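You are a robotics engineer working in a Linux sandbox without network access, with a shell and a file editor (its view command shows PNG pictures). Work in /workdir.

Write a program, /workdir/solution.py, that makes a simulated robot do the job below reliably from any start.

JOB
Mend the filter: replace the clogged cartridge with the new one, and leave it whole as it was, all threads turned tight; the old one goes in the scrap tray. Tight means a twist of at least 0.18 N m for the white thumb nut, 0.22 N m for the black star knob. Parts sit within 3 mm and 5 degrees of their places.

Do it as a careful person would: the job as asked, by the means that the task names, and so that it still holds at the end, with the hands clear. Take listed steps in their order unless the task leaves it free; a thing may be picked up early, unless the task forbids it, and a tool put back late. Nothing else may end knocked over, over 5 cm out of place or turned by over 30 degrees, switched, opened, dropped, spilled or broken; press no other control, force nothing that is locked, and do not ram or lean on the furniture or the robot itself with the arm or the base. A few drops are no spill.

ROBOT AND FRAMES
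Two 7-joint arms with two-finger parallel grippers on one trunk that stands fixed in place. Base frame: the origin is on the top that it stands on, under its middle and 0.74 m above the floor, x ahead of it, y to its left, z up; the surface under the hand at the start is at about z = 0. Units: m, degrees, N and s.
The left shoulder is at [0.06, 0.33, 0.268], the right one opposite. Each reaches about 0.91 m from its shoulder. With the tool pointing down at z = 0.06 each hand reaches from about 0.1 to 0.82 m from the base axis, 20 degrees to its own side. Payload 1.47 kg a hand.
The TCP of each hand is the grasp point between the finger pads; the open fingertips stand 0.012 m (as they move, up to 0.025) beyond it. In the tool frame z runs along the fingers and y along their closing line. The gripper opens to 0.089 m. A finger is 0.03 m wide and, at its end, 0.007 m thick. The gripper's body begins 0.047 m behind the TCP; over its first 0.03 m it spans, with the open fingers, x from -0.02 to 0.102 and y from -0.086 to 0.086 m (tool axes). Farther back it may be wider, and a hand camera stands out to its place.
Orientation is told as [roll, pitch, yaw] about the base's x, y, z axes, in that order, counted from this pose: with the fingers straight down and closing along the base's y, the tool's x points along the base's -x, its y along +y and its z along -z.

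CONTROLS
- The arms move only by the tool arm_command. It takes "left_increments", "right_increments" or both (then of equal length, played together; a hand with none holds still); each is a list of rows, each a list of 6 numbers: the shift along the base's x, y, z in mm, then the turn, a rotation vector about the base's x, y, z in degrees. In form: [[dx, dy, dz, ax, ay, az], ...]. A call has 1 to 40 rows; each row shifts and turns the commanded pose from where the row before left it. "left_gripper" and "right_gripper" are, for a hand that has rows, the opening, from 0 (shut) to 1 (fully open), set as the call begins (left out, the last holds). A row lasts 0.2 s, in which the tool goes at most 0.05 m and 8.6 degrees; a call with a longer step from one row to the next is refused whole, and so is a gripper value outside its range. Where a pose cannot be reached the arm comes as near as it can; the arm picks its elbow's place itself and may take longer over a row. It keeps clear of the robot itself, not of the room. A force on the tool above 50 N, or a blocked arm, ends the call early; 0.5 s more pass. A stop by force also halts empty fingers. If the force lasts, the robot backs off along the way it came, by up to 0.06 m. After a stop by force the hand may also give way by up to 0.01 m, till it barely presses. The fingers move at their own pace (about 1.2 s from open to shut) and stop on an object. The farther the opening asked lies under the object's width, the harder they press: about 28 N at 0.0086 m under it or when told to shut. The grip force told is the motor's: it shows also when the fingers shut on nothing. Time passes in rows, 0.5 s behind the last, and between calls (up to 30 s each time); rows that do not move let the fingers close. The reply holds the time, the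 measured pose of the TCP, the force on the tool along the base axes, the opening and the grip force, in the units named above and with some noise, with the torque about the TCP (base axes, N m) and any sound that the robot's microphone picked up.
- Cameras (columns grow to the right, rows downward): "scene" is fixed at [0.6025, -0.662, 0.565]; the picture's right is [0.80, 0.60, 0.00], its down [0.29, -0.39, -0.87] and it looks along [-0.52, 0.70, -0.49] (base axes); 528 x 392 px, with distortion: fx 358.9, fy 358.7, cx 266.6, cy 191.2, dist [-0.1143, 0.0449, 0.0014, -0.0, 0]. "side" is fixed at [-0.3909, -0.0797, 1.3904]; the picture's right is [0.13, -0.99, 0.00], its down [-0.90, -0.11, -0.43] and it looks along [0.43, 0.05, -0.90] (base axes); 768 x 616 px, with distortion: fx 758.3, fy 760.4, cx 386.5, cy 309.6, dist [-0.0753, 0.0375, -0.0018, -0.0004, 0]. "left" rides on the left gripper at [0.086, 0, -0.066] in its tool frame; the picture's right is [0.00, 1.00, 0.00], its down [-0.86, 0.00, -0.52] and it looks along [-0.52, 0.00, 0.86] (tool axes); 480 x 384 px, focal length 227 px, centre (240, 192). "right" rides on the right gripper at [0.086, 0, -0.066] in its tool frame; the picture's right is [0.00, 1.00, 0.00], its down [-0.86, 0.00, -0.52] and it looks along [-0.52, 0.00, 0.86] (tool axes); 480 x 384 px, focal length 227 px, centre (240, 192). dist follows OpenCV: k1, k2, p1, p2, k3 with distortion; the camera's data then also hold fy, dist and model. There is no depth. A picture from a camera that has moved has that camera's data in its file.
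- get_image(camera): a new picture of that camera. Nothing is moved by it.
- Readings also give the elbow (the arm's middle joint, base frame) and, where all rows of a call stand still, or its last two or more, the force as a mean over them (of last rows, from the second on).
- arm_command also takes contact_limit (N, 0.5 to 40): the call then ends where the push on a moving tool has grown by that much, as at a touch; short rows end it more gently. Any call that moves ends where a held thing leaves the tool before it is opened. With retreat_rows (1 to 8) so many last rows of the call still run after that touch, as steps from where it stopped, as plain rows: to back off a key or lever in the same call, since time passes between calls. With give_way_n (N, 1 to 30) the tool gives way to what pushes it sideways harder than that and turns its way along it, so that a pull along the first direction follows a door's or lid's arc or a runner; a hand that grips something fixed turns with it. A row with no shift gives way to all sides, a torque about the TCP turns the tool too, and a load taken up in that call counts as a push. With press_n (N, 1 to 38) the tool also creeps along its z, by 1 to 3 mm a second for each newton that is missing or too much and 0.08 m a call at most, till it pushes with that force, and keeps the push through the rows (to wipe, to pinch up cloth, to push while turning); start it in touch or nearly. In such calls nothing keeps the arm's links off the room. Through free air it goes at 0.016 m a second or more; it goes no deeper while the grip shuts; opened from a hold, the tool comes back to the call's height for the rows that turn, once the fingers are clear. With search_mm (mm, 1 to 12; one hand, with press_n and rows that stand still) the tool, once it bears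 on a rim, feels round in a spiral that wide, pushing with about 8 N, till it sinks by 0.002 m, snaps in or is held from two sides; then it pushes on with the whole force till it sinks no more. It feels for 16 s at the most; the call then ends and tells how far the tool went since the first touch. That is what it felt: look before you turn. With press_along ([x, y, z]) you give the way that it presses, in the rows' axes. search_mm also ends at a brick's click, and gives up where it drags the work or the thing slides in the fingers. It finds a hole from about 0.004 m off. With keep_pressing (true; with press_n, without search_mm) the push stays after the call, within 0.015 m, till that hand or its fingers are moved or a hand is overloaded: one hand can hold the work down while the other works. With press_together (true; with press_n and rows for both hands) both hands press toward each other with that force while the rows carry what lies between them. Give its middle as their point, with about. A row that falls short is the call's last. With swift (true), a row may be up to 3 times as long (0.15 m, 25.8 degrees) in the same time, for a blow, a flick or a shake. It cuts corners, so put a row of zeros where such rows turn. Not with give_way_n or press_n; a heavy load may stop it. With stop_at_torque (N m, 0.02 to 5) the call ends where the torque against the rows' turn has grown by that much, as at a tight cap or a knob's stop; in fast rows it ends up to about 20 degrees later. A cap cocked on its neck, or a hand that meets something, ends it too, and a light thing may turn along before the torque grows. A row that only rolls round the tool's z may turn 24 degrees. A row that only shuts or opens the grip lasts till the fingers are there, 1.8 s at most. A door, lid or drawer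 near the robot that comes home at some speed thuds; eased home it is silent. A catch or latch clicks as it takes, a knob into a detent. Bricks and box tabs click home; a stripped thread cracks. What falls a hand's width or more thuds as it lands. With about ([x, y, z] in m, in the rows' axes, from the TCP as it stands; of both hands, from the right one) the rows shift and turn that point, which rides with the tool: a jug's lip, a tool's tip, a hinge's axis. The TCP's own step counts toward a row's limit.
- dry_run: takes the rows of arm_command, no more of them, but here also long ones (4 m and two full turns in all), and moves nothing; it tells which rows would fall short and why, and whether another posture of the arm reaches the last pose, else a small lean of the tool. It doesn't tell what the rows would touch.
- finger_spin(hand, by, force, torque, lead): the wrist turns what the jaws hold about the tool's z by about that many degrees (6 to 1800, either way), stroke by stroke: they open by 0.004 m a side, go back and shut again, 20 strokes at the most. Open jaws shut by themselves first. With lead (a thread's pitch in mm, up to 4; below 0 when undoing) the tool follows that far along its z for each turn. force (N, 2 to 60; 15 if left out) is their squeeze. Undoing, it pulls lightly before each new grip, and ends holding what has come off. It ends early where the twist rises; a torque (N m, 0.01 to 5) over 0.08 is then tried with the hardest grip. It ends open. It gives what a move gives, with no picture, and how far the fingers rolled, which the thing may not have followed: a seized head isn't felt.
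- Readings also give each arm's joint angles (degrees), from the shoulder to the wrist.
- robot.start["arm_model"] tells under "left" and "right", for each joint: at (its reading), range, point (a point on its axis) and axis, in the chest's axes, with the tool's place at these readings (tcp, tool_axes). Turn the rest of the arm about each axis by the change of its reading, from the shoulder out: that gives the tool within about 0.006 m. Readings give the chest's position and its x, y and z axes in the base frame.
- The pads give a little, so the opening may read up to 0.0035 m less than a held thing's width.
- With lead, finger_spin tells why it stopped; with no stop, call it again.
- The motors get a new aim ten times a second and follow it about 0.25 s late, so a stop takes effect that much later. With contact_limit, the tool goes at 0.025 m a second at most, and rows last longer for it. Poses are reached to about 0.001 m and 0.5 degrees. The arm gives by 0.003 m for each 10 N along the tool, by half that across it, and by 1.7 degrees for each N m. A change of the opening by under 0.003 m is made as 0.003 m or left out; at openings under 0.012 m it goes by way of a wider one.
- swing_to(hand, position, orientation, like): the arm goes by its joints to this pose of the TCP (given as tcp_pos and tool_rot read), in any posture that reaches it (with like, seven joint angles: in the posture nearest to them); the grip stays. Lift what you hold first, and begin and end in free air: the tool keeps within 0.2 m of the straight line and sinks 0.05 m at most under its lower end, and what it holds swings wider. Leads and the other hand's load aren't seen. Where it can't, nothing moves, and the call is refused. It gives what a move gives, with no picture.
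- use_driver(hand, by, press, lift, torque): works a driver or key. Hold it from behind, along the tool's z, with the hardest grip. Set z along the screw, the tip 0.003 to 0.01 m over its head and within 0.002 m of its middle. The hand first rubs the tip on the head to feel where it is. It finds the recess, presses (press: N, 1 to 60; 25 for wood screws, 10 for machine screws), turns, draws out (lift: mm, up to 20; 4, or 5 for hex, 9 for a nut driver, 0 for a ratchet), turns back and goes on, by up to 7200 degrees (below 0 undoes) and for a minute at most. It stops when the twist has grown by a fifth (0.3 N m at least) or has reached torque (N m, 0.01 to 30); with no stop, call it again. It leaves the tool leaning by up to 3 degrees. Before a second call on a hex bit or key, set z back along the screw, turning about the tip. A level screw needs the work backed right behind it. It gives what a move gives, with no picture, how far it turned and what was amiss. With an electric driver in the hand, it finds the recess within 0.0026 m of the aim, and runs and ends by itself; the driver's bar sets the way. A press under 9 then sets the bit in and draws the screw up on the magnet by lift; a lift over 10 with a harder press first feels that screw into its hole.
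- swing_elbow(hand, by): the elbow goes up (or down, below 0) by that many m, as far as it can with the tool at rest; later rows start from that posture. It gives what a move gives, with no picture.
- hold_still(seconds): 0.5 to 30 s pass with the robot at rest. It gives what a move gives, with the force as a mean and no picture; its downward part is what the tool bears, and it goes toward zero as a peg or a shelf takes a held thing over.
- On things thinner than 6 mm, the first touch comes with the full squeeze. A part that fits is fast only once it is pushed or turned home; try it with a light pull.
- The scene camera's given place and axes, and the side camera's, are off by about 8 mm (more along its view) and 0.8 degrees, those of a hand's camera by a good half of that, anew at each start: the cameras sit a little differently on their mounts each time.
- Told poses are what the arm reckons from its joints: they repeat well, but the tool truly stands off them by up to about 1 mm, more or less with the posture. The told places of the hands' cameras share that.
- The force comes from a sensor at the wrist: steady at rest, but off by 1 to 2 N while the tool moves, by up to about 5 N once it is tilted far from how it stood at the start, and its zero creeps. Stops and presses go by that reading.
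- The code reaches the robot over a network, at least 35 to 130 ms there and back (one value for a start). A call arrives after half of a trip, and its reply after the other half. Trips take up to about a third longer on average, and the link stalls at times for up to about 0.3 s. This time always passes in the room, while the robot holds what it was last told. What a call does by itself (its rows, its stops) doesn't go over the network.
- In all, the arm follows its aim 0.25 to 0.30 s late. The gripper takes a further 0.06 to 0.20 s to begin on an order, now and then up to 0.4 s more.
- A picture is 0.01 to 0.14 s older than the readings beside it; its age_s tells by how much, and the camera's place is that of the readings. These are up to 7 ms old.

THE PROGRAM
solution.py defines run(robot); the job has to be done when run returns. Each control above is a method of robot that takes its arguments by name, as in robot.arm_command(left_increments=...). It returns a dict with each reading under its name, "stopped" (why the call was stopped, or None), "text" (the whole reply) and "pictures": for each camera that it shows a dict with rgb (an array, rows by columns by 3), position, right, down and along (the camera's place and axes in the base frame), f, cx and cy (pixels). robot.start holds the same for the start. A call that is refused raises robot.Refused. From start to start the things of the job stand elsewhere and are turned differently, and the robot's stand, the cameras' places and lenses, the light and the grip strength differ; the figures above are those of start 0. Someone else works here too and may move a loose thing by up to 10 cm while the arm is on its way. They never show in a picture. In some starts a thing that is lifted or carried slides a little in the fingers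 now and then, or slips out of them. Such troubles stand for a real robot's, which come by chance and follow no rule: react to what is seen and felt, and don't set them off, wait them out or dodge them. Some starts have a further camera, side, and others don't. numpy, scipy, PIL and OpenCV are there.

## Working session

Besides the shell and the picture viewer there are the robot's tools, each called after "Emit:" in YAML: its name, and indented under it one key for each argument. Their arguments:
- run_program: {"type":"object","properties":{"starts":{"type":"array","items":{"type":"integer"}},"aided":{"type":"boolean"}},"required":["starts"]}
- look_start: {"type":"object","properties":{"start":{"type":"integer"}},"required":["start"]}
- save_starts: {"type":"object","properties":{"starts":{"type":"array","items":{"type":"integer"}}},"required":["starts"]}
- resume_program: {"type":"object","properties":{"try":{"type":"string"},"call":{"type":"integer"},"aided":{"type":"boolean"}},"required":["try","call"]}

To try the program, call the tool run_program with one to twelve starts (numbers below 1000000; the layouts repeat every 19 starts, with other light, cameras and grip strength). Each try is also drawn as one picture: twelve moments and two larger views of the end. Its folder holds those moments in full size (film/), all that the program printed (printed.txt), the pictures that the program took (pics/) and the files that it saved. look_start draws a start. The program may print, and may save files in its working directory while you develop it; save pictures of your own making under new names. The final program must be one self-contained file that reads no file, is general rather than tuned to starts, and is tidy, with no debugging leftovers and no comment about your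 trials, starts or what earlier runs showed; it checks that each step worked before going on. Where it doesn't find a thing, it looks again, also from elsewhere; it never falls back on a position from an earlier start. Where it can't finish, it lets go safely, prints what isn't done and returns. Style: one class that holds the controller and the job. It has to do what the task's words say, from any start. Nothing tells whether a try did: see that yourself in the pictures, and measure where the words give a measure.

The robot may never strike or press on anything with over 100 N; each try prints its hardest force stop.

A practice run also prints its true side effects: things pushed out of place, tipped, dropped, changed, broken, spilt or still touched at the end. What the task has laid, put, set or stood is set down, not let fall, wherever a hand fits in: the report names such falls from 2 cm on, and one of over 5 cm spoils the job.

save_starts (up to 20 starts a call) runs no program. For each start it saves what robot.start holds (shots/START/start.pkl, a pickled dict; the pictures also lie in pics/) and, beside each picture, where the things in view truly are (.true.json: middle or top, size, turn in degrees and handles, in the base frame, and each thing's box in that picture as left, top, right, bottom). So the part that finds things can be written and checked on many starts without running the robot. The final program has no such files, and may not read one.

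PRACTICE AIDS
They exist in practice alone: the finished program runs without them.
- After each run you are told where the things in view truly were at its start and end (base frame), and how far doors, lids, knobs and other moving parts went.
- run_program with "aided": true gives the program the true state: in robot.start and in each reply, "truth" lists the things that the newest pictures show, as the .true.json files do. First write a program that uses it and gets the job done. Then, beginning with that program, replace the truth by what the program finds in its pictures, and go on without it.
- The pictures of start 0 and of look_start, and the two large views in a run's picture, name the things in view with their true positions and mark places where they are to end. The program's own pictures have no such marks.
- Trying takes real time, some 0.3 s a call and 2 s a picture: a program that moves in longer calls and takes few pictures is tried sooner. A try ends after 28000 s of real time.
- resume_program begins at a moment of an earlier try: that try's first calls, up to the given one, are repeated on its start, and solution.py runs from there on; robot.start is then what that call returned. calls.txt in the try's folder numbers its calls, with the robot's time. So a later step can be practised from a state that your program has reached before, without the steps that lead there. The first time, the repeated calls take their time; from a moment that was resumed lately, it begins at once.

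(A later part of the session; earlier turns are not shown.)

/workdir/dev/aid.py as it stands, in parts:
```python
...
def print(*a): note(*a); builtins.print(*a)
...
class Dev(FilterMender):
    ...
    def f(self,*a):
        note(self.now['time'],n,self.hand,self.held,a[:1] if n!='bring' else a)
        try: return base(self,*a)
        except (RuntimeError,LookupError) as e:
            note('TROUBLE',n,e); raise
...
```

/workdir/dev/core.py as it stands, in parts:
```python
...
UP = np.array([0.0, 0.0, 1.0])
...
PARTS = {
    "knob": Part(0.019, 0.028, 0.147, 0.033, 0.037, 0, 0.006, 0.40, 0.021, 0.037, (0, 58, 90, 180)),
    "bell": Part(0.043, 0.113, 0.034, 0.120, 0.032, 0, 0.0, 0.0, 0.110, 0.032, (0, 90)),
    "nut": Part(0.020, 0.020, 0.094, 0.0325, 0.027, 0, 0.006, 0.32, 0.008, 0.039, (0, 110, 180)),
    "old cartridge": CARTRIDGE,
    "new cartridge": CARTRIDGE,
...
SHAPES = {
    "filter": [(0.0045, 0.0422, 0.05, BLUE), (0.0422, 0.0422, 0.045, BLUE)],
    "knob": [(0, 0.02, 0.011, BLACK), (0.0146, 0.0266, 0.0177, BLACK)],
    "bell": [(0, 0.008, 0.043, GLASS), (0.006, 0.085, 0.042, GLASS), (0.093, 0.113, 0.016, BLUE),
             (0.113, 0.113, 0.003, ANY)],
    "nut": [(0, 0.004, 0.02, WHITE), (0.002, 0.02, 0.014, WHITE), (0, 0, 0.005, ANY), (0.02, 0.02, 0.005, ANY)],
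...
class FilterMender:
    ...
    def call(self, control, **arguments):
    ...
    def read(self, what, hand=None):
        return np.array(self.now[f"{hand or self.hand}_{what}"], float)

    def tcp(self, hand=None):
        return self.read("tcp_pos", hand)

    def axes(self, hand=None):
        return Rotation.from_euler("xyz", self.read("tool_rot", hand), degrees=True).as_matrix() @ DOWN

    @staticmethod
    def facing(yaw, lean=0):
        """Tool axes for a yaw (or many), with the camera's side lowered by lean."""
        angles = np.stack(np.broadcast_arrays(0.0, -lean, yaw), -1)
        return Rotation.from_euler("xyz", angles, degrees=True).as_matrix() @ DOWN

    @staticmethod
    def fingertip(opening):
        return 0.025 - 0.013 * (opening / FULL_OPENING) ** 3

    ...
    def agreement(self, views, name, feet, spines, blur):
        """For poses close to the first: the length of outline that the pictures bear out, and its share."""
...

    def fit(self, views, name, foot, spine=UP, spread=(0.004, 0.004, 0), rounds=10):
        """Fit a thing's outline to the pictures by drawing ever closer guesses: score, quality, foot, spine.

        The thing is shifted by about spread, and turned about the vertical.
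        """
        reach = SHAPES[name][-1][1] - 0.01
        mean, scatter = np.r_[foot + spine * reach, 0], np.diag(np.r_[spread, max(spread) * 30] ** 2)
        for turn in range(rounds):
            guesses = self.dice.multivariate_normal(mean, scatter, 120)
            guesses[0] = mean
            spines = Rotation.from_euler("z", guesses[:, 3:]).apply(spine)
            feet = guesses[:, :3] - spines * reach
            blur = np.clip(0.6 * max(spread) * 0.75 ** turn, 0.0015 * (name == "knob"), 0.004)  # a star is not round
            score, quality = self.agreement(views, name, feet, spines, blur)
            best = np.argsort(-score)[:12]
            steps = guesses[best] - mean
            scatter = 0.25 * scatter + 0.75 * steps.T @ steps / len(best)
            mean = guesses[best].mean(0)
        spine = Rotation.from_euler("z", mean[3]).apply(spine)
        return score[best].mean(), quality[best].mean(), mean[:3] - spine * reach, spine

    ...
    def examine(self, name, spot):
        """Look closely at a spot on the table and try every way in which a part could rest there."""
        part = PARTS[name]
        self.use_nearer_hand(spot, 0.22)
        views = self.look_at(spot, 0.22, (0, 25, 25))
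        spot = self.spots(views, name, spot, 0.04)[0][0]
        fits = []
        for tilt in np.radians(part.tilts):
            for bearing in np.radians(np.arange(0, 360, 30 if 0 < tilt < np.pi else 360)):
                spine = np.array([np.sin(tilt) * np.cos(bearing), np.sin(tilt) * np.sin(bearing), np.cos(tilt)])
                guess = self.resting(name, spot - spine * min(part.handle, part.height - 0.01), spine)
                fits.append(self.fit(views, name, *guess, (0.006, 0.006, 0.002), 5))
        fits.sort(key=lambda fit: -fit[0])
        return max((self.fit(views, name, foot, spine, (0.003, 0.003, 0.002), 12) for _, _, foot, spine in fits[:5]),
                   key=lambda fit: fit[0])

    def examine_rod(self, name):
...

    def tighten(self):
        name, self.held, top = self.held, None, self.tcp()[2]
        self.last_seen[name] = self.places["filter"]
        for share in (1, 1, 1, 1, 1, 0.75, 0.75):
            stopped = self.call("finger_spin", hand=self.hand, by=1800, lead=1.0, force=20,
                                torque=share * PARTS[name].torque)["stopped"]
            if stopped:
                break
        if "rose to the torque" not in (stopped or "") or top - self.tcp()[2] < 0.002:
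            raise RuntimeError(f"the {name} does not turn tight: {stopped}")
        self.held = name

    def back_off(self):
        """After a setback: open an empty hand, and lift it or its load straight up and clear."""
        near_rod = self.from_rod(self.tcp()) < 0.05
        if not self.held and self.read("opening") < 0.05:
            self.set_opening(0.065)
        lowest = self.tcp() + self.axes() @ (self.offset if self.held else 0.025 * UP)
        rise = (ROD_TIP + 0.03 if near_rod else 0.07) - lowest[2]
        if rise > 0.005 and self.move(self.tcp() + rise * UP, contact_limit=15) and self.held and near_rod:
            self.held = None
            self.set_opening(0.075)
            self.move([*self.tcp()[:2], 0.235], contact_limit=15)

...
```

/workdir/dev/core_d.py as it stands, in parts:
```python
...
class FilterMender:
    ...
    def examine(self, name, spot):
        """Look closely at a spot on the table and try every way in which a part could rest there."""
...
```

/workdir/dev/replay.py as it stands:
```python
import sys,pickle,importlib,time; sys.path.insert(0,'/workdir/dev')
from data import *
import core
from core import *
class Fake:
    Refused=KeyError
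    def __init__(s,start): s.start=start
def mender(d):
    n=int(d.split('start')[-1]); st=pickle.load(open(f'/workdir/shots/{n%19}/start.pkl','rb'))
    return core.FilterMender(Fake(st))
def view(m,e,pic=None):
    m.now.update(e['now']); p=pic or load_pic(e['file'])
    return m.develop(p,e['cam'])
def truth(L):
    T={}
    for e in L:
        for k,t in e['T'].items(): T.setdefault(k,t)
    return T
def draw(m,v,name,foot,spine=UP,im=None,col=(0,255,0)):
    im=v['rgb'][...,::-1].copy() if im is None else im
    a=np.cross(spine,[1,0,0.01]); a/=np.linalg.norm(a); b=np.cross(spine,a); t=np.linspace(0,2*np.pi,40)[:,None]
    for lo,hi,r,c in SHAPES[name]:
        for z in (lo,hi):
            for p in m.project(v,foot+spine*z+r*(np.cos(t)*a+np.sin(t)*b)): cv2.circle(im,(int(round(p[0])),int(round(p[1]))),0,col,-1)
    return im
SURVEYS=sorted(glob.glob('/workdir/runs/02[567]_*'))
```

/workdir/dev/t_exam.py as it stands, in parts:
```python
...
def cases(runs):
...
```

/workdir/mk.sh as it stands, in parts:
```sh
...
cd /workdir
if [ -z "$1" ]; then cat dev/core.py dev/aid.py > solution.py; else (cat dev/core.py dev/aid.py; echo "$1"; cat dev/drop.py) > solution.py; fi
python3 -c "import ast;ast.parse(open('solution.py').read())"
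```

```bash
cd /workdir && python3 - <<'EOF'
p='dev/core.py'; s=open(p).read()
def rep(a,b,n=1):
    global s
    assert s.count(a)==n,(a,s.count(a)); s=s.replace(a,b)
a=s.index('    def tighten(self'); b=s.index('    def back_off(self')
s=s[:a]+'''    def tighten(self):
        """Spin the part down its thread until it resists; resistance in the first turns is a jam."""
        name, self.held = self.held, None
        self.last_seen[name] = self.places["filter"]
        for count, share in enumerate((1, 1, 1, 1, 1, 0.75, 0.75)):
            stopped = self.call("finger_spin", hand=self.hand, by=1800, lead=1.0, force=20,
                                torque=share * PARTS[name].torque)["stopped"]
            if stopped:
                break
        if "rose to the torque" not in (stopped or "") or count == 0:
            raise RuntimeError(f"the {name} does not turn tight: {stopped}")
        self.held = name

'''+s[b:]
a=s.index('    def fit(self'); b=s.index('    @staticmethod\n    def border')
s=s[:a]+'''    def fit(self, views, name, foot, spine=UP, spread=(0.004, 0.004, 0), rounds=10, tipping=0.0):
        """Fit a thing's outline to the pictures by drawing ever closer guesses: score, quality, foot, spine.

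        The thing is shifted by about spread, turned about the vertical, and tipped by about tipping (radians).
        """
        reach = SHAPES[name][-1][1] - 0.01
        mean = np.r_[foot + spine * reach, 0, 0, 0]
        scatter = np.diag(np.r_[spread, tipping, tipping, max(spread) * 30] ** 2)
        for turn in range(rounds):
            guesses = self.dice.multivariate_normal(mean, scatter, 120)
            guesses[0] = mean
            spines = Rotation.from_rotvec(guesses[:, 3:]).apply(spine)
            feet = guesses[:, :3] - spines * reach
            blur = np.clip(0.6 * max(spread) * 0.75 ** turn, 0.0015 * (name == "knob"), 0.004)  # a star is not round
            score, quality = self.agreement(views, name, feet, spines, blur)
            best = np.argsort(-score)[:12]
            steps = guesses[best] - mean
            scatter = 0.25 * scatter + 0.75 * steps.T @ steps / len(best)
            mean = guesses[best].mean(0)
        spine = Rotation.from_rotvec(mean[3:]).apply(spine)
        return score[best].mean(), quality[best].mean(), mean[:3] - spine * reach, spine

'''+s[b:]
rep('''        return max((self.fit(views, name, foot, spine, (0.003, 0.003, 0.002), 12) for _, _, foot, spine in fits[:5]),
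                   key=lambda fit: fit[0])
''','''        flat, propped = (max((self.fit(views, name, foot, spine, (0.003, 0.003, rise), 14, tipping)
                              for _, _, foot, spine in fits[:5]), key=lambda fit: fit[0])
                         for rise, tipping in ((0.002, 0.0), (0.005, 0.2)))
        return propped if propped[0] > 1.2 * flat[0] and propped[3] @ flat[3] < 0.995 else flat
''')
open(p,'w').write(s)
EOF
cat dev/t_exam.py; grep -H "examine " runs/0{28,29,30,31,32}_*/notes.txt | grep -v "rod" | cut -c1-220 | sed 's/runs.//; s/.notes.txt//' | awk '{print}' | grep -v "tilt 0 .*, 0\]$" | cut -c1-200 | head -70
```

```text
from replay import *
import re
def cases(runs):
    for d in runs:
        L=load_run(d); m=mender(d)
        for l in open(d+'/notes.txt'):
            g=re.match(r'\s+([\d.]+) examine (knob|nut|bell|old cartridge|new cartridge) \[(.*?)\]',l)
            if not g: continue
            t=float(g[1]); name=g[2]; spot=np.array(g[3].split(),float)
            es=[e for e in L if e['now']['time']<=t+.01 and e['cam'] in HANDS][-NV:]
            m.mount_error={h:np.array(x) for h,x in es[-1]['mount'].items()}
            T=[e['T'][NAMES[name]] for e in L if e['now']['time']<=t+.01 and NAMES[name] in e['T']][-1]
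            yield m,[view(m,e) for e in es],name,spot,T,d[-11:]+' '+g[1]
NV=2
if __name__=='__main__':
  for m,views,name,spot,T,tag in cases(sorted(glob.glob('/workdir/runs/'+sys.argv[1]))):
    part=PARTS[name]; spot = m.spots(views, name, spot, 0.04)[0][0]; out=[]
    for tilt in np.radians(part.tilts):
        fits=[]
        for bearing in np.radians(np.arange(0, 360, 30 if 0 < tilt < np.pi else 360)):
            spine = np.array([np.sin(tilt) * np.cos(bearing), np.sin(tilt) * np.sin(bearing), np.cos(tilt)])
            foot = np.r_[(spot - spine * min(part.handle, part.height - 0.01))[:2], m.resting_height(name, spine)]
            fits.append(m.fit(views, name, foot, spine, (0.006, 0.006, 0), 5))
        b=max(fits,key=lambda f:f[0]); b=m.fit(views,name,b[2],b[3],(.003,.003,0.0),10)
        out.append((round(np.degrees(tilt)),round(b[0]),round(float(b[1]),2)))
    print(tag,name,'true',T['tilt'],round(np.linalg.norm((spot-T['centre'])[:2])*1000),out)
028_start0:    314.5 examine bell [0.3816 0.1428 0.103 ] [218.06   0.46] [0.3832 0.1397 0.0001] [-0.0055  0.005   1.    ] {'name': 'clear filter bell', 'centre': [0.383, 0.14, 0.057], 'size': [0.086, 
028_start0:    659.1 examine nut [0.2215 0.1175 0.012 ] [197.43   0.47] [0.2202 0.1179 0.0006] [-0.0186 -0.001   0.9998] {'name': 'white thumb nut', 'centre': [0.22, 0.118, 0.01], 'size': [0.04, 0.04,
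028_start1:    654.2 examine nut [0.1711 0.0367 0.012 ] [50.78  0.25] [0.1748 0.0267 0.0102] [-0.1307 -0.1672 -0.9772] {'name': 'white thumb nut', 'centre': [0.236, 0.127, 0.01], 'size': [0.04, 0.04, 
028_start1:    666.2 examine nut [0.4891 0.0078 0.012 ] [48.76  0.24] [0.472  0.0319 0.0422] [-0.4563 -0.8256 -0.332 ] {'name': 'white thumb nut', 'centre': [0.236, 0.127, 0.01], 'size': [0.04, 0.04, 
028_start12:    878.0 examine knob [0.3494 0.0582 0.016 ] [130.18   0.47] [0.3334 0.0557 0.0048] [0.6077 0.1801 0.7735] {'name': 'black star knob', 'centre': [0.346, 0.059, 0.014], 'size': [0.038, 0.0
028_start12:    931.8 examine knob [0.3736 0.0911 0.016 ] [143.49   0.51] [0.3746 0.1049 0.0059] [-0.1775 -0.6474  0.7412] {'name': 'black star knob', 'centre': [0.372, 0.095, 0.017], 'size': [0.038, 
028_start12:    988.7 examine knob [0.3745 0.0914 0.016 ] [149.3    0.54] [0.3713 0.1015 0.0028] [-0.0247 -0.4624  0.8863] {'name': 'black star knob', 'centre': [0.371, 0.092, 0.014], 'size': [0.038, 
028_start12:    1049.0 examine knob [0.371  0.1128 0.016 ] [151.17   0.54] [0.3696 0.1241 0.0032] [-0.1107 -0.5083  0.854 ] {'name': 'black star knob', 'centre': [0.368, 0.113, 0.014], 'size': [0.038,
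028_start12:    1079.0 examine knob [0.3714 0.1135 0.016 ] [151.94   0.46] [0.3713 0.1063 0.0407] [-0.1508  0.3393 -0.9285] {'name': 'black star knob', 'centre': [0.368, 0.113, 0.014], 'size': [0.038,
028_start12:    1110.9 examine knob [0.3718 0.1131 0.016 ] [136.39   0.47] [0.3707 0.1162 0.0017] [-0.1154 -0.1322  0.9845] {'name': 'black star knob', 'centre': [0.368, 0.113, 0.014], 'size': [0.038,
028_start4:    928.6 examine knob [ 0.3297 -0.06    0.016 ] [144.56   0.51] [ 0.3204 -0.0597  0.0047] [ 0.5425 -0.2284  0.8084] {'name': 'black star knob', 'centre': [0.332, -0.063, 0.014], 'size': [0
028_start4:    955.9 examine knob [ 0.3295 -0.0595  0.016 ] [143.14   0.5 ] [ 0.3179 -0.0664  0.0055] [0.6532 0.1246 0.7468] {'name': 'black star knob', 'centre': [0.332, -0.063, 0.014], 'size': [0.03
028_start4:    1038.2 examine knob [0.1762 0.1391 0.016 ] [127.47   0.45] [0.165  0.1282 0.0123] [0.7883 0.244  0.5649] {'name': 'black star knob', 'centre': [0.176, 0.133, 0.017], 'size': [0.038, 0.0
028_start4:    1105.5 examine knob [ 0.373  -0.0577  0.016 ] [151.85   0.53] [ 0.3711 -0.0683  0.0019] [0.258  0.2672 0.9285] {'name': 'black star knob', 'centre': [0.377, -0.062, 0.014], 'size': [0.0
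028_start4:    1137.1 examine knob [ 0.3728 -0.0582  0.016 ] [154.89   0.53] [ 0.3635 -0.0681  0.0049] [0.5874 0.245  0.7713] {'name': 'black star knob', 'centre': [0.377, -0.062, 0.014], 'size': [0.0
028_start4:    1190.8 examine knob [0.3463 0.0456 0.016 ] [112.32   0.41] [0.3523 0.0298 0.0198] [-0.3077  0.9439  0.1203] {'name': 'black star knob', 'centre': [0.349, 0.044, 0.019], 'size': [0.038, 
028_start4:    1251.9 examine knob [0.1801 0.1642 0.016 ] [137.55   0.51] [0.1738 0.1668 0.0039] [ 0.4444 -0.3895  0.8067] {'name': 'black star knob', 'centre': [0.184, 0.159, 0.014], 'size': [0.038, 
028_start4:    1328.5 examine knob [0.2144 0.142  0.016 ] [119.94   0.41] [0.2029 0.136  0.0214] [ 0.9996  0.0216 -0.0154] {'name': 'black star knob', 'centre': [0.217, 0.137, 0.019], 'size': [0.038, 
029_start26:    312.1 examine bell [0.1514 0.177  0.043 ] [169.72   0.34] [0.2388 0.1123 0.0432] [-0.81  0.59  0.  ] tilt 90 [[0.194, 0.145, 0.043], 90]
029_start26:    348.1 examine bell [0.258  0.0082 0.043 ] [167.72   0.34] [ 0.1867 -0.0833  0.0322] [0.5  0.86 0.  ] tilt 90 [[0.194, 0.145, 0.043], 90]
029_start26:    398.0 examine bell [0.1587 0.1725 0.043 ] [154.88   0.32] [0.2393 0.1134 0.0425] [-0.81  0.59  0.  ] tilt 90 [[0.194, 0.145, 0.043], 90]
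029_start26:    428.4 examine bell [0.1515 0.1741 0.043 ] [166.42   0.33] [0.2385 0.1123 0.043 ] [-0.81  0.59  0.  ] tilt 90 [[0.194, 0.145, 0.043], 90]
029_start26:    464.1 examine bell [0.2584 0.0081 0.043 ] [172.1    0.34] [ 0.1856 -0.0829  0.039 ] [0.5  0.87 0.  ] tilt 90 [[0.194, 0.145, 0.043], 90]
029_start26:    514.7 examine bell [0.2447 0.0016 0.043 ] [149.16   0.31] [ 0.189  -0.0862  0.0306] [0.42 0.91 0.  ] tilt 90 [[0.194, 0.145, 0.043], 90]
029_start26:    566.0 examine bell [0.1515 0.1759 0.043 ] [167.98   0.34] [0.2387 0.1122 0.043 ] [-0.81  0.59  0.  ] tilt 90 [[0.194, 0.145, 0.043], 90]
029_start26:    600.1 examine bell [0.258 0.008 0.043] [171.93   0.34] [ 0.185  -0.0823  0.0337] [0.51 0.86 0.  ] tilt 90 [[0.194, 0.145, 0.043], 90]
029_start26:    649.6 examine bell [0.2448 0.0009 0.043 ] [149.06   0.31] [ 0.1888 -0.0861  0.0279] [0.38 0.92 0.  ] tilt 90 [[0.194, 0.145, 0.043], 90]
029_start26:    700.8 examine bell [0.1514 0.1759 0.043 ] [162.71   0.33] [0.239  0.1126 0.0435] [-0.81  0.59  0.  ] tilt 90 [[0.194, 0.145, 0.043], 90]
029_start26:    736.6 examine bell [0.2583 0.0089 0.043 ] [171.61   0.34] [ 0.186  -0.0831  0.0393] [0.51 0.86 0.  ] tilt 90 [[0.194, 0.145, 0.043], 90]
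029_start3:    847.1 examine bell [ 0.2776 -0.0207  0.103 ] [117.14   0.3 ] [ 0.1786 -0.0802  0.0376] [0.69 0.73 0.  ] tilt 90 [[0.411, 0.564, 0.043], 90]
029_start3:    940.3 examine bell [ 0.39   -0.2939  0.043 ] [34.02  0.19] [ 0.3774 -0.4018  0.0415] [0.24 0.97 0.  ] tilt 90 [[0.411, 0.564, 0.043], 90]
029_start3:    963.8 examine bell [ 0.1878 -0.0543  0.103 ] [129.35   0.33] [0.2423 0.0301 0.0255] [-0.42 -0.91  0.  ] tilt 90 [[0.411, 0.564, 0.043], 90]
029_start3:    1021.6 examine bell [ 0.3959 -0.2874  0.043 ] [36.12  0.19] [ 0.388  -0.4024  0.0371] [0.16 0.99 0.  ] tilt 90 [[0.411, 0.564, 0.043], 90]
029_start3:    1042.9 examine bell [0.2603 0.0045 0.043 ] [118.01   0.28] [ 0.1665 -0.0674  0.0333] [0.71 0.7  0.  ] tilt 90 [[0.411, 0.564, 0.043], 90]
029_start3:    1059.4 examine bell [ 0.271  -0.0217  0.103 ] [120.11   0.3 ] [ 0.1608 -0.0517  0.0435] [0.95 0.32 0.  ] tilt 90 [[0.411, 0.564, 0.043], 90]
029_start3:    1102.3 examine bell [ 0.189  -0.0795  0.103 ] [122.93   0.32] [0.2322 0.0323 0.025 ] [-0.28 -0.96  0.  ] tilt 90 [[0.411, 0.564, 0.043], 90]
029_start3:    1143.9 examine bell [0.241  0.0157 0.043 ] [135.24   0.3 ] [ 0.1817 -0.0823  0.0247] [0.51 0.86 0.  ] tilt 90 [[0.411, 0.564, 0.043], 90]
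029_start3:    1201.1 examine bell [ 0.3896 -0.2942  0.043 ] [40.44  0.19] [ 0.3892 -0.4028  0.0434] [0.13 0.99 0.  ] tilt 90 [[0.411, 0.564, 0.043], 90]
029_start3:    1225.0 examine bell [ 0.201  -0.0603  0.043 ] [152.13   0.33] [0.269  0.0126 0.0377] [-0.79 -0.62  0.  ] tilt 90 [[0.411, 0.564, 0.043], 90]
029_start3:    1263.3 examine bell [ 0.2719 -0.0334  0.103 ] [127.06   0.31] [ 0.16   -0.0495  0.0432] [0.96 0.3  0.  ] tilt 90 [[0.411, 0.564, 0.043], 90]
029_start3:    1302.0 examine bell [ 0.19   -0.0737  0.043 ] [160.87   0.34] [0.2676 0.012  0.0359] [-0.7  -0.71  0.  ] tilt 90 [[0.411, 0.564, 0.043], 90]
029_start3:    1338.0 examine bell [ 0.2724 -0.0349  0.103 ] [126.04   0.31] [ 0.1602 -0.0494  0.0396] [0.96 0.29 0.  ] tilt 90 [[0.411, 0.564, 0.043], 90]
029_start3:    1376.0 examine bell [ 0.1904 -0.0737  0.043 ] [162.15   0.35] [0.2686 0.0108 0.0363] [-0.71 -0.71  0.  ] tilt 90 [[0.411, 0.564, 0.043], 90]
030_start1:    320.2 examine knob [0.3684 0.1113 0.016 ] [173.24   0.55] [0.3621 0.0991 0.0201] [0.54 0.84 0.  ] tilt 90 [[0.369, 0.109, 0.019], 90]
030_start1:    765.6 examine old cartridge [0.2247 0.2761 0.03  ] [584.24   0.55] [0.2428 0.3017 0.0323] [-0.61 -0.79  0.  ] tilt 90 [[0.225, 0.277, 0.032], 90]
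030_start1:    824.2 examine new cartridge [ 0.1995 -0.1755  0.03  ] [429.2    0.42] [ 0.1701 -0.1744  0.0284] [ 0.99 -0.15  0.  ] tilt 90 [[0.2, -0.18, 0.028], 90]
030_start1:    899.2 examine new cartridge [ 0.2684 -0.2596  0.03  ] [489.53   0.43] [ 0.2707 -0.2567  0.0004] [0. 0. 1.] tilt 0 [[0.271, -0.258, 0.03], 180]
030_start1:    987.3 examine nut [0.1668 0.0752 0.012 ] [172.08   0.37] [0.1642 0.0773 0.0203] [ 0.94  0.07 -0.34] tilt 110 [[0.174, 0.077, 0.017], 111]
030_start1:    1074.2 examine nut [0.1909 0.1181 0.012 ] [229.66   0.47] [0.1948 0.1173 0.0202] [ 0. -0. -1.] tilt 180 [[0.196, 0.116, 0.01], 180]
030_start1:    1166.4 examine nut [0.194  0.1149 0.012 ] [235.64   0.48] [0.1986 0.1154 0.0207] [ 0.  0. -1.] tilt 180 [[0.199, 0.114, 0.01], 180]
030_start1:    1257.7 examine nut [0.1794 0.0985 0.012 ] [232.91   0.47] [0.1837 0.099  0.0202] [ 0. -0. -1.] tilt 180 [[0.184, 0.098, 0.01], 180]
030_start1:    1302.4 examine nut [0.2489 0.102  0.012 ] [237.04   0.48] [0.2499 0.1005 0.0208] [ 0. -0. -1.] tilt 180 [[0.25, 0.1, 0.01], 180]
030_start2:    323.6 examine knob [0.2804 0.0898 0.016 ] [175.82   0.55] [0.285  0.1034 0.0106] [-0.32 -0.78  0.53] tilt 58 [[0.281, 0.094, 0.017], 58]
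030_start2:    466.9 examine bell [ 0.0786 -0.017   0.043 ] [208.89   0.4 ] [0.1185 0.0805 0.0433] [-0.39 -0.92  0.  ] tilt 90 [[0.097, 0.03, 0.043], 90]
030_start4:    316.3 examine knob [0.338  0.0918 0.016 ] [159.87   0.53] [0.3343 0.08   0.0108] [0.23 0.82 0.53] tilt 58 [[0.338, 0.092, 0.017], 58]
030_start4:    772.2 examine old cartridge [ 0.3374 -0.1362  0.03  ] [640.73   0.55] [ 0.3128 -0.1526  0.0282] [0.78 0.62 0.  ] tilt 90 [[0.338, -0.133, 0.028], 90]
030_start4:    1348.1 examine bell [ 0.2485 -0.0707  0.103 ] [141.49   0.33] [ 0.1184 -0.0893  0.0416] [0.9  0.44 0.  ] tilt 90 [[1.202, 0.917, -0.691], 132]
030_start4:    1376.2 examine bell [-0.052 -0.048  0.103] [8.63 0.16] [-0.1592  0.0183  0.0403] [ 0.93 -0.37  0.  ] tilt 90 [[1.202, 0.917, -0.691], 132]
030_start4:    1404.6 examine bell [-0.2027 -0.243   0.103 ] [0. 0.] [-0.2232 -0.2589 -0.0031] [0. 0. 1.] tilt 0 [[1.202, 0.917, -0.691], 132]
030_start4:    1404.6 examine bell [-0.25   -0.2522  0.043 ] [0. 0.] [-0.2723 -0.2689  0.0029] [0. 0. 1.] tilt 0 [[1.202, 0.917, -0.691], 132]
030_start4:    1431.2 examine bell [0.1953 0.0446 0.103 ] [148.47   0.35] [ 0.1338 -0.1114  0.0415] [0.63 0.78 0.  ] tilt 90 [[1.202, 0.917, -0.691], 132]
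030_start4:    1460.4 examine bell [ 0.1742 -0.0024  0.043 ] [127.2   0.3] [ 0.1856 -0.1266  0.0439] [-0.06  1.    0.  ] tilt 90 [[1.202, 0.917, -0.691], 132]
030_start4:    1483.8 examine bell [0.2274 0.0088 0.103 ] [144.2    0.34] [ 0.1323 -0.1105  0.0422] [0.66 0.75 0.  ] tilt 90 [[1.202, 0.917, -0.691], 132]
030_start4:    1517.8 examine bell [ 0.1958 -0.1383  0.103 ] [100.88   0.29] [ 0.2184 -0.0137  0.0379] [-0.59 -0.81  0.  ] tilt 90 [[1.202, 0.917, -0.691], 132]
030_start4:    1541.6 examine bell [-0.2704 -0.3057  0.043 ] [0. 0.] [-0.2817 -0.3327 -0.0025] [0. 0. 1.] tilt 0 [[1.202, 0.917, -0.691], 132]
030_start9:    336.8 examine knob [0.3234 0.0086 0.016 ] [136.07   0.44] [0.312  0.0219 0.0197] [ 0.57 -0.82  0.  ] tilt 90 [[0.321, 0.009, 0.019], 90]
030_start9:    379.0 examine knob [0.3228 0.0128 0.016 ] [130.91   0.43] [0.3118 0.0212 0.0202] [ 0.56 -0.83  0.  ] tilt 90 [[0.321, 0.009, 0.019], 90]
030_start9:    424.3 examine knob [0.3247 0.0082 0.016 ] [136.27   0.45] [0.3126 0.0209 0.0201] [ 0.55 -0.84  0.  ] tilt 90 [[0.321, 0.009, 0.019], 90]
030_start9:    500.5 examine knob [0.3225 0.0127 0.016 ] [157.83   0.48] [0.3111 0.0215 0.0202] [ 0.57 -0.82  0.  ] tilt 90 [[0.321, 0.009, 0.019], 90]
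030_start9:    546.8 examine knob [0.3231 0.0049 0.016 ] [141.21   0.46] [0.3119 0.0217 0.02  ] [ 0.54 -0.84  0.  ] tilt 90 [[0.321, 0.009, 0.019], 90]grep: runs/031_*/notes.txt: No such file or directory
```

```bash
cd /workdir/dev && cat > t_exam2.py <<'EOF'
import t_exam
from t_exam import *
from multiprocessing import Pool
t_exam.NV=3
def one(d):
    out=[]; seen=set()
    for m,views,name,spot,T,tag in cases([d]):
        key=(name,tuple(np.round(T['centre'],2)),T['tilt'])
        if np.linalg.norm((spot-T['centre'])[:2])>.07 or key in seen: continue
        seen.add(key); m.table=np.array([.22,0,-90]); m.use_nearer_hand=lambda *a:None; m.look_at=lambda *a:views
        m.within_table=lambda g:np.ones(len(g))
        rec=[]; f=core.FilterMender.fit
        def fit(*a): r=f(m,*a); rec.append(r); return r
        m.fit=fit; r=m.examine(name,spot); fl=max(rec[-10:-5],key=lambda x:x[0]); pr=max(rec[-5:],key=lambda x:x[0])
        if name=='bell' or True:
            fl=max([x for x in rec[-10:-5]],key=lambda x:x[0])
        tl=lambda x:round(np.degrees(np.arccos(x[3][2].clip(-1,1)))); er=lambda x:round(np.linalg.norm(x[2]+x[3]*PARTS[name].height/2-T['centre'])*1000)
        out.append(f"{tag} {name} true {T['tilt']} z{T['centre'][2]} flat {tl(fl)} e{er(fl)} q{fl[1]:.2f} | prop {tl(pr)} e{er(pr)} ratio {pr[0]/fl[0]:.2f}")
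    return out
if __name__=='__main__':
    for o in Pool(2).imap(one,sorted(glob.glob('/workdir/runs/02[9]_*')+glob.glob('/workdir/runs/03[0234]_*'))):
        for l in o: print(l)
EOF
export OMP_NUM_THREADS=1 OPENBLAS_NUM_THREADS=1; time python3 t_exam2.py
```

```text
029_start21 669.5 nut true 0 z0.01 flat 0 e1 q0.46 | prop 1 e1 ratio 1.00
029_start26 312.1 bell true 90 z0.043 flat 90 e1 q0.34 | prop 90 e1 ratio 1.00
/030_start1 320.2 knob true 90 z0.019 flat 90 e2 q0.55 | prop 88 e2 ratio 1.00
/030_start1 390.3 knob true 0 z0.014 flat 0 e2 q0.57 | prop 3 e2 ratio 1.02
/030_start1 457.8 bell true 0 z0.057 flat 0 e1 q0.49 | prop 0 e1 ratio 1.00
/030_start1 701.9 nut true 0 z0.01 flat 0 e1 q0.49 | prop 0 e1 ratio 1.00
/030_start1 765.6 old cartridge true 90 z0.032 flat 90 e1 q0.55 | prop 90 e1 ratio 1.00
/030_start1 824.2 new cartridge true 90 z0.028 flat 90 e1 q0.42 | prop 90 e1 ratio 1.00
/030_start1 899.2 new cartridge true 180 z0.03 flat 0 e1 q0.43 | prop 0 e1 ratio 1.00
/030_start1 987.3 nut true 111 z0.017 flat 180 e50 q0.33 | prop 164 e52 ratio 1.12
/030_start1 1074.2 nut true 180 z0.01 flat 180 e2 q0.47 | prop 179 e2 ratio 1.00
/030_start1 1166.4 nut true 180 z0.01 flat 180 e2 q0.48 | prop 179 e2 ratio 1.00
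/030_start1 1257.7 nut true 180 z0.01 flat 180 e1 q0.47 | prop 179 e1 ratio 1.01
/030_start1 1302.4 nut true 180 z0.01 flat 180 e1 q0.48 | prop 179 e1 ratio 1.00
/030_start2 323.6 knob true 58 z0.017 flat 58 e2 q0.55 | prop 60 e2 ratio 1.01
/030_start2 395.1 knob true 0 z0.014 flat 0 e2 q0.54 | prop 2 e2 ratio 0.99
/030_start2 466.9 bell true 90 z0.043 flat 90 e2 q0.40 | prop 93 e2 ratio 1.00
/030_start4 316.3 knob true 58 z0.017 flat 58 e1 q0.53 | prop 57 e1 ratio 1.00
/030_start4 386.7 knob true 0 z0.014 flat 0 e2 q0.57 | prop 1 e2 ratio 1.01
/030_start4 440.5 bell true 0 z0.057 flat 0 e1 q0.44 | prop 0 e1 ratio 1.00
/030_start4 710.1 nut true 0 z0.01 flat 0 e2 q0.45 | prop 0 e2 ratio 1.00
/030_start4 772.2 old cartridge true 90 z0.028 flat 90 e2 q0.55 | prop 90 e2 ratio 1.00
/030_start4 880.3 old cartridge true 0 z0.03 flat 0 e1 q0.59 | prop 0 e1 ratio 1.00
/030_start4 980.7 new cartridge true 0 z0.03 flat 0 e1 q0.48 | prop 0 e1 ratio 1.00
/030_start4 1087.6 nut true 0 z0.01 flat 0 e1 q0.51 | prop 1 e1 ratio 1.01
/030_start9 336.8 knob true 90 z0.019 flat 90 e2 q0.44 | prop 90 e2 ratio 1.00
/032_start1 294.0 knob true 90 z0.019 flat 90 e2 q0.53 | prop 87 e2 ratio 1.00
/032_start1 356.4 knob true 0 z0.014 flat 0 e2 q0.55 | prop 7 e2 ratio 1.00
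/032_start1 421.3 bell true 89 z0.043 flat 90 e10 q0.44 | prop 90 e10 ratio 1.00
032_start13 328.8 knob true 180 z0.014 flat 180 e0 q0.57 | prop 174 e1 ratio 1.02
032_start13 393.7 knob true 90 z0.019 flat 90 e0 q0.55 | prop 90 e0 ratio 1.00
032_start13 448.7 knob true 0 z0.014 flat 0 e1 q0.59 | prop 2 e1 ratio 1.02
032_start13 494.1 bell true 0 z0.057 flat 0 e1 q0.47 | prop 1 e1 ratio 1.01
032_start13 738.4 nut true 0 z0.01 flat 0 e1 q0.47 | prop 0 e1 ratio 1.00
032_start13 888.5 old cartridge true 90 z0.031 flat 90 e1 q0.60 | prop 90 e1 ratio 1.00
/032_start2 292.9 knob true 90 z0.019 flat 90 e2 q0.50 | prop 87 e2 ratio 1.02
/032_start2 365.6 knob true 0 z0.014 flat 0 e1 q0.53 | prop 5 e2 ratio 1.01
/032_start2 427.7 bell true 90 z0.043 flat 90 e8 q0.30 | prop 85 e5 ratio 1.01
/032_start2 501.1 bell true 0 z0.057 flat 0 e2 q0.44 | prop 0 e2 ratio 1.00
/032_start2 747.6 nut true 0 z0.01 flat 0 e1 q0.48 | prop 0 e1 ratio 1.00
/032_start2 804.9 old cartridge true 90 z0.028 flat 90 e1 q0.57 | prop 90 e1 ratio 1.00
/032_start2 879.9 old cartridge true 90 z0.028 flat 90 e1 q0.56 | prop 90 e1 ratio 1.00
/032_start2 969.5 old cartridge true 180 z0.03 flat 0 e1 q0.59 | prop 1 e1 ratio 1.01
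/032_start2 1051.2 new cartridge true 0 z0.03 flat 0 e2 q0.43 | prop 0 e2 ratio 1.00
/032_start2 1141.7 nut true 0 z0.01 flat 0 e1 q0.48 | prop 0 e1 ratio 1.00
/032_start2 1493.0 bell true 90 z0.043 flat 90 e1 q0.39 | prop 91 e1 ratio 1.05
/032_start2 1578.3 bell true 132 z0.049 flat 90 e31 q0.25 | prop 135 e2 ratio 2.42
/032_start5 287.5 knob true 0 z0.014 flat 0 e2 q0.55 | prop 3 e2 ratio 1.02
/032_start5 371.9 bell true 79 z0.052 flat 90 e1 q0.29 | prop 80 e2 ratio 1.35
/032_start5 424.2 bell true 80 z0.052 flat 90 e2 q0.30 | prop 80 e1 ratio 1.30
/032_start5 457.8 bell true 79 z0.052 flat 90 e2 q0.29 | prop 79 e1 ratio 1.30
/032_start5 510.2 bell true 79 z0.052 flat 90 e4 q0.26 | prop 79 e2 ratio 1.27
/032_start8 282.8 knob true 180 z0.014 flat 180 e1 q0.55 | prop 175 e1 ratio 1.00
/032_start8 357.6 knob true 90 z0.019 flat 90 e1 q0.55 | prop 91 e1 ratio 1.04
/032_start8 414.8 knob true 0 z0.014 flat 0 e2 q0.57 | prop 2 e1 ratio 1.01
/032_start8 460.1 bell true 0 z0.057 flat 0 e2 q0.46 | prop 0 e2 ratio 1.01
/032_start9 324.5 knob true 58 z0.017 flat 58 e1 q0.49 | prop 56 e1 ratio 1.00
033_start22 830.6 bell true 0 z0.057 flat 0 e2 q0.44 | prop 0 e2 ratio 1.00
033_start22 910.4 knob true 0 z0.014 flat 0 e1 q0.52 | prop 4 e1 ratio 1.00
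033_start30 858.9 knob true 0 z0.014 flat 0 e1 q0.55 | prop 4 e1 ratio 1.00
033_start33 642.5 nut true 0 z0.01 flat 0 e1 q0.51 | prop 1 e1 ratio 1.00
034_start28 748.8 nut true 0 z0.01 flat 0 e1 q0.49 | prop 1 e1 ratio 1.00
034_start33 583.5 nut true 0 z0.01 flat 0 e1 q0.48 | prop 1 e1 ratio 1.00
034_start34 884.8 bell true 0 z0.057 flat 0 e1 q0.45 | prop 0 e1 ratio 1.00
034_start37 667.9 nut true 0 z0.01 flat 0 e0 q0.42 | prop 1 e0 ratio 1.00
034_start38 883.4 bell true 0 z0.057 flat 0 e0 q0.49 | prop 0 e1 ratio 1.01
034_start38 940.2 bell true 0 z0.057 flat 0 e0 q0.48 | prop 0 e0 ratio 1.00
034_start38 1020.7 knob true 0 z0.014 flat 0 e1 q0.57 | prop 1 e1 ratio 1.01
034_start39 672.0 nut true 0 z0.01 flat 0 e1 q0.46 | prop 0 e1 ratio 1.00
real	4m39.012s
user	8m49.275s
sys	0m3.052s
```

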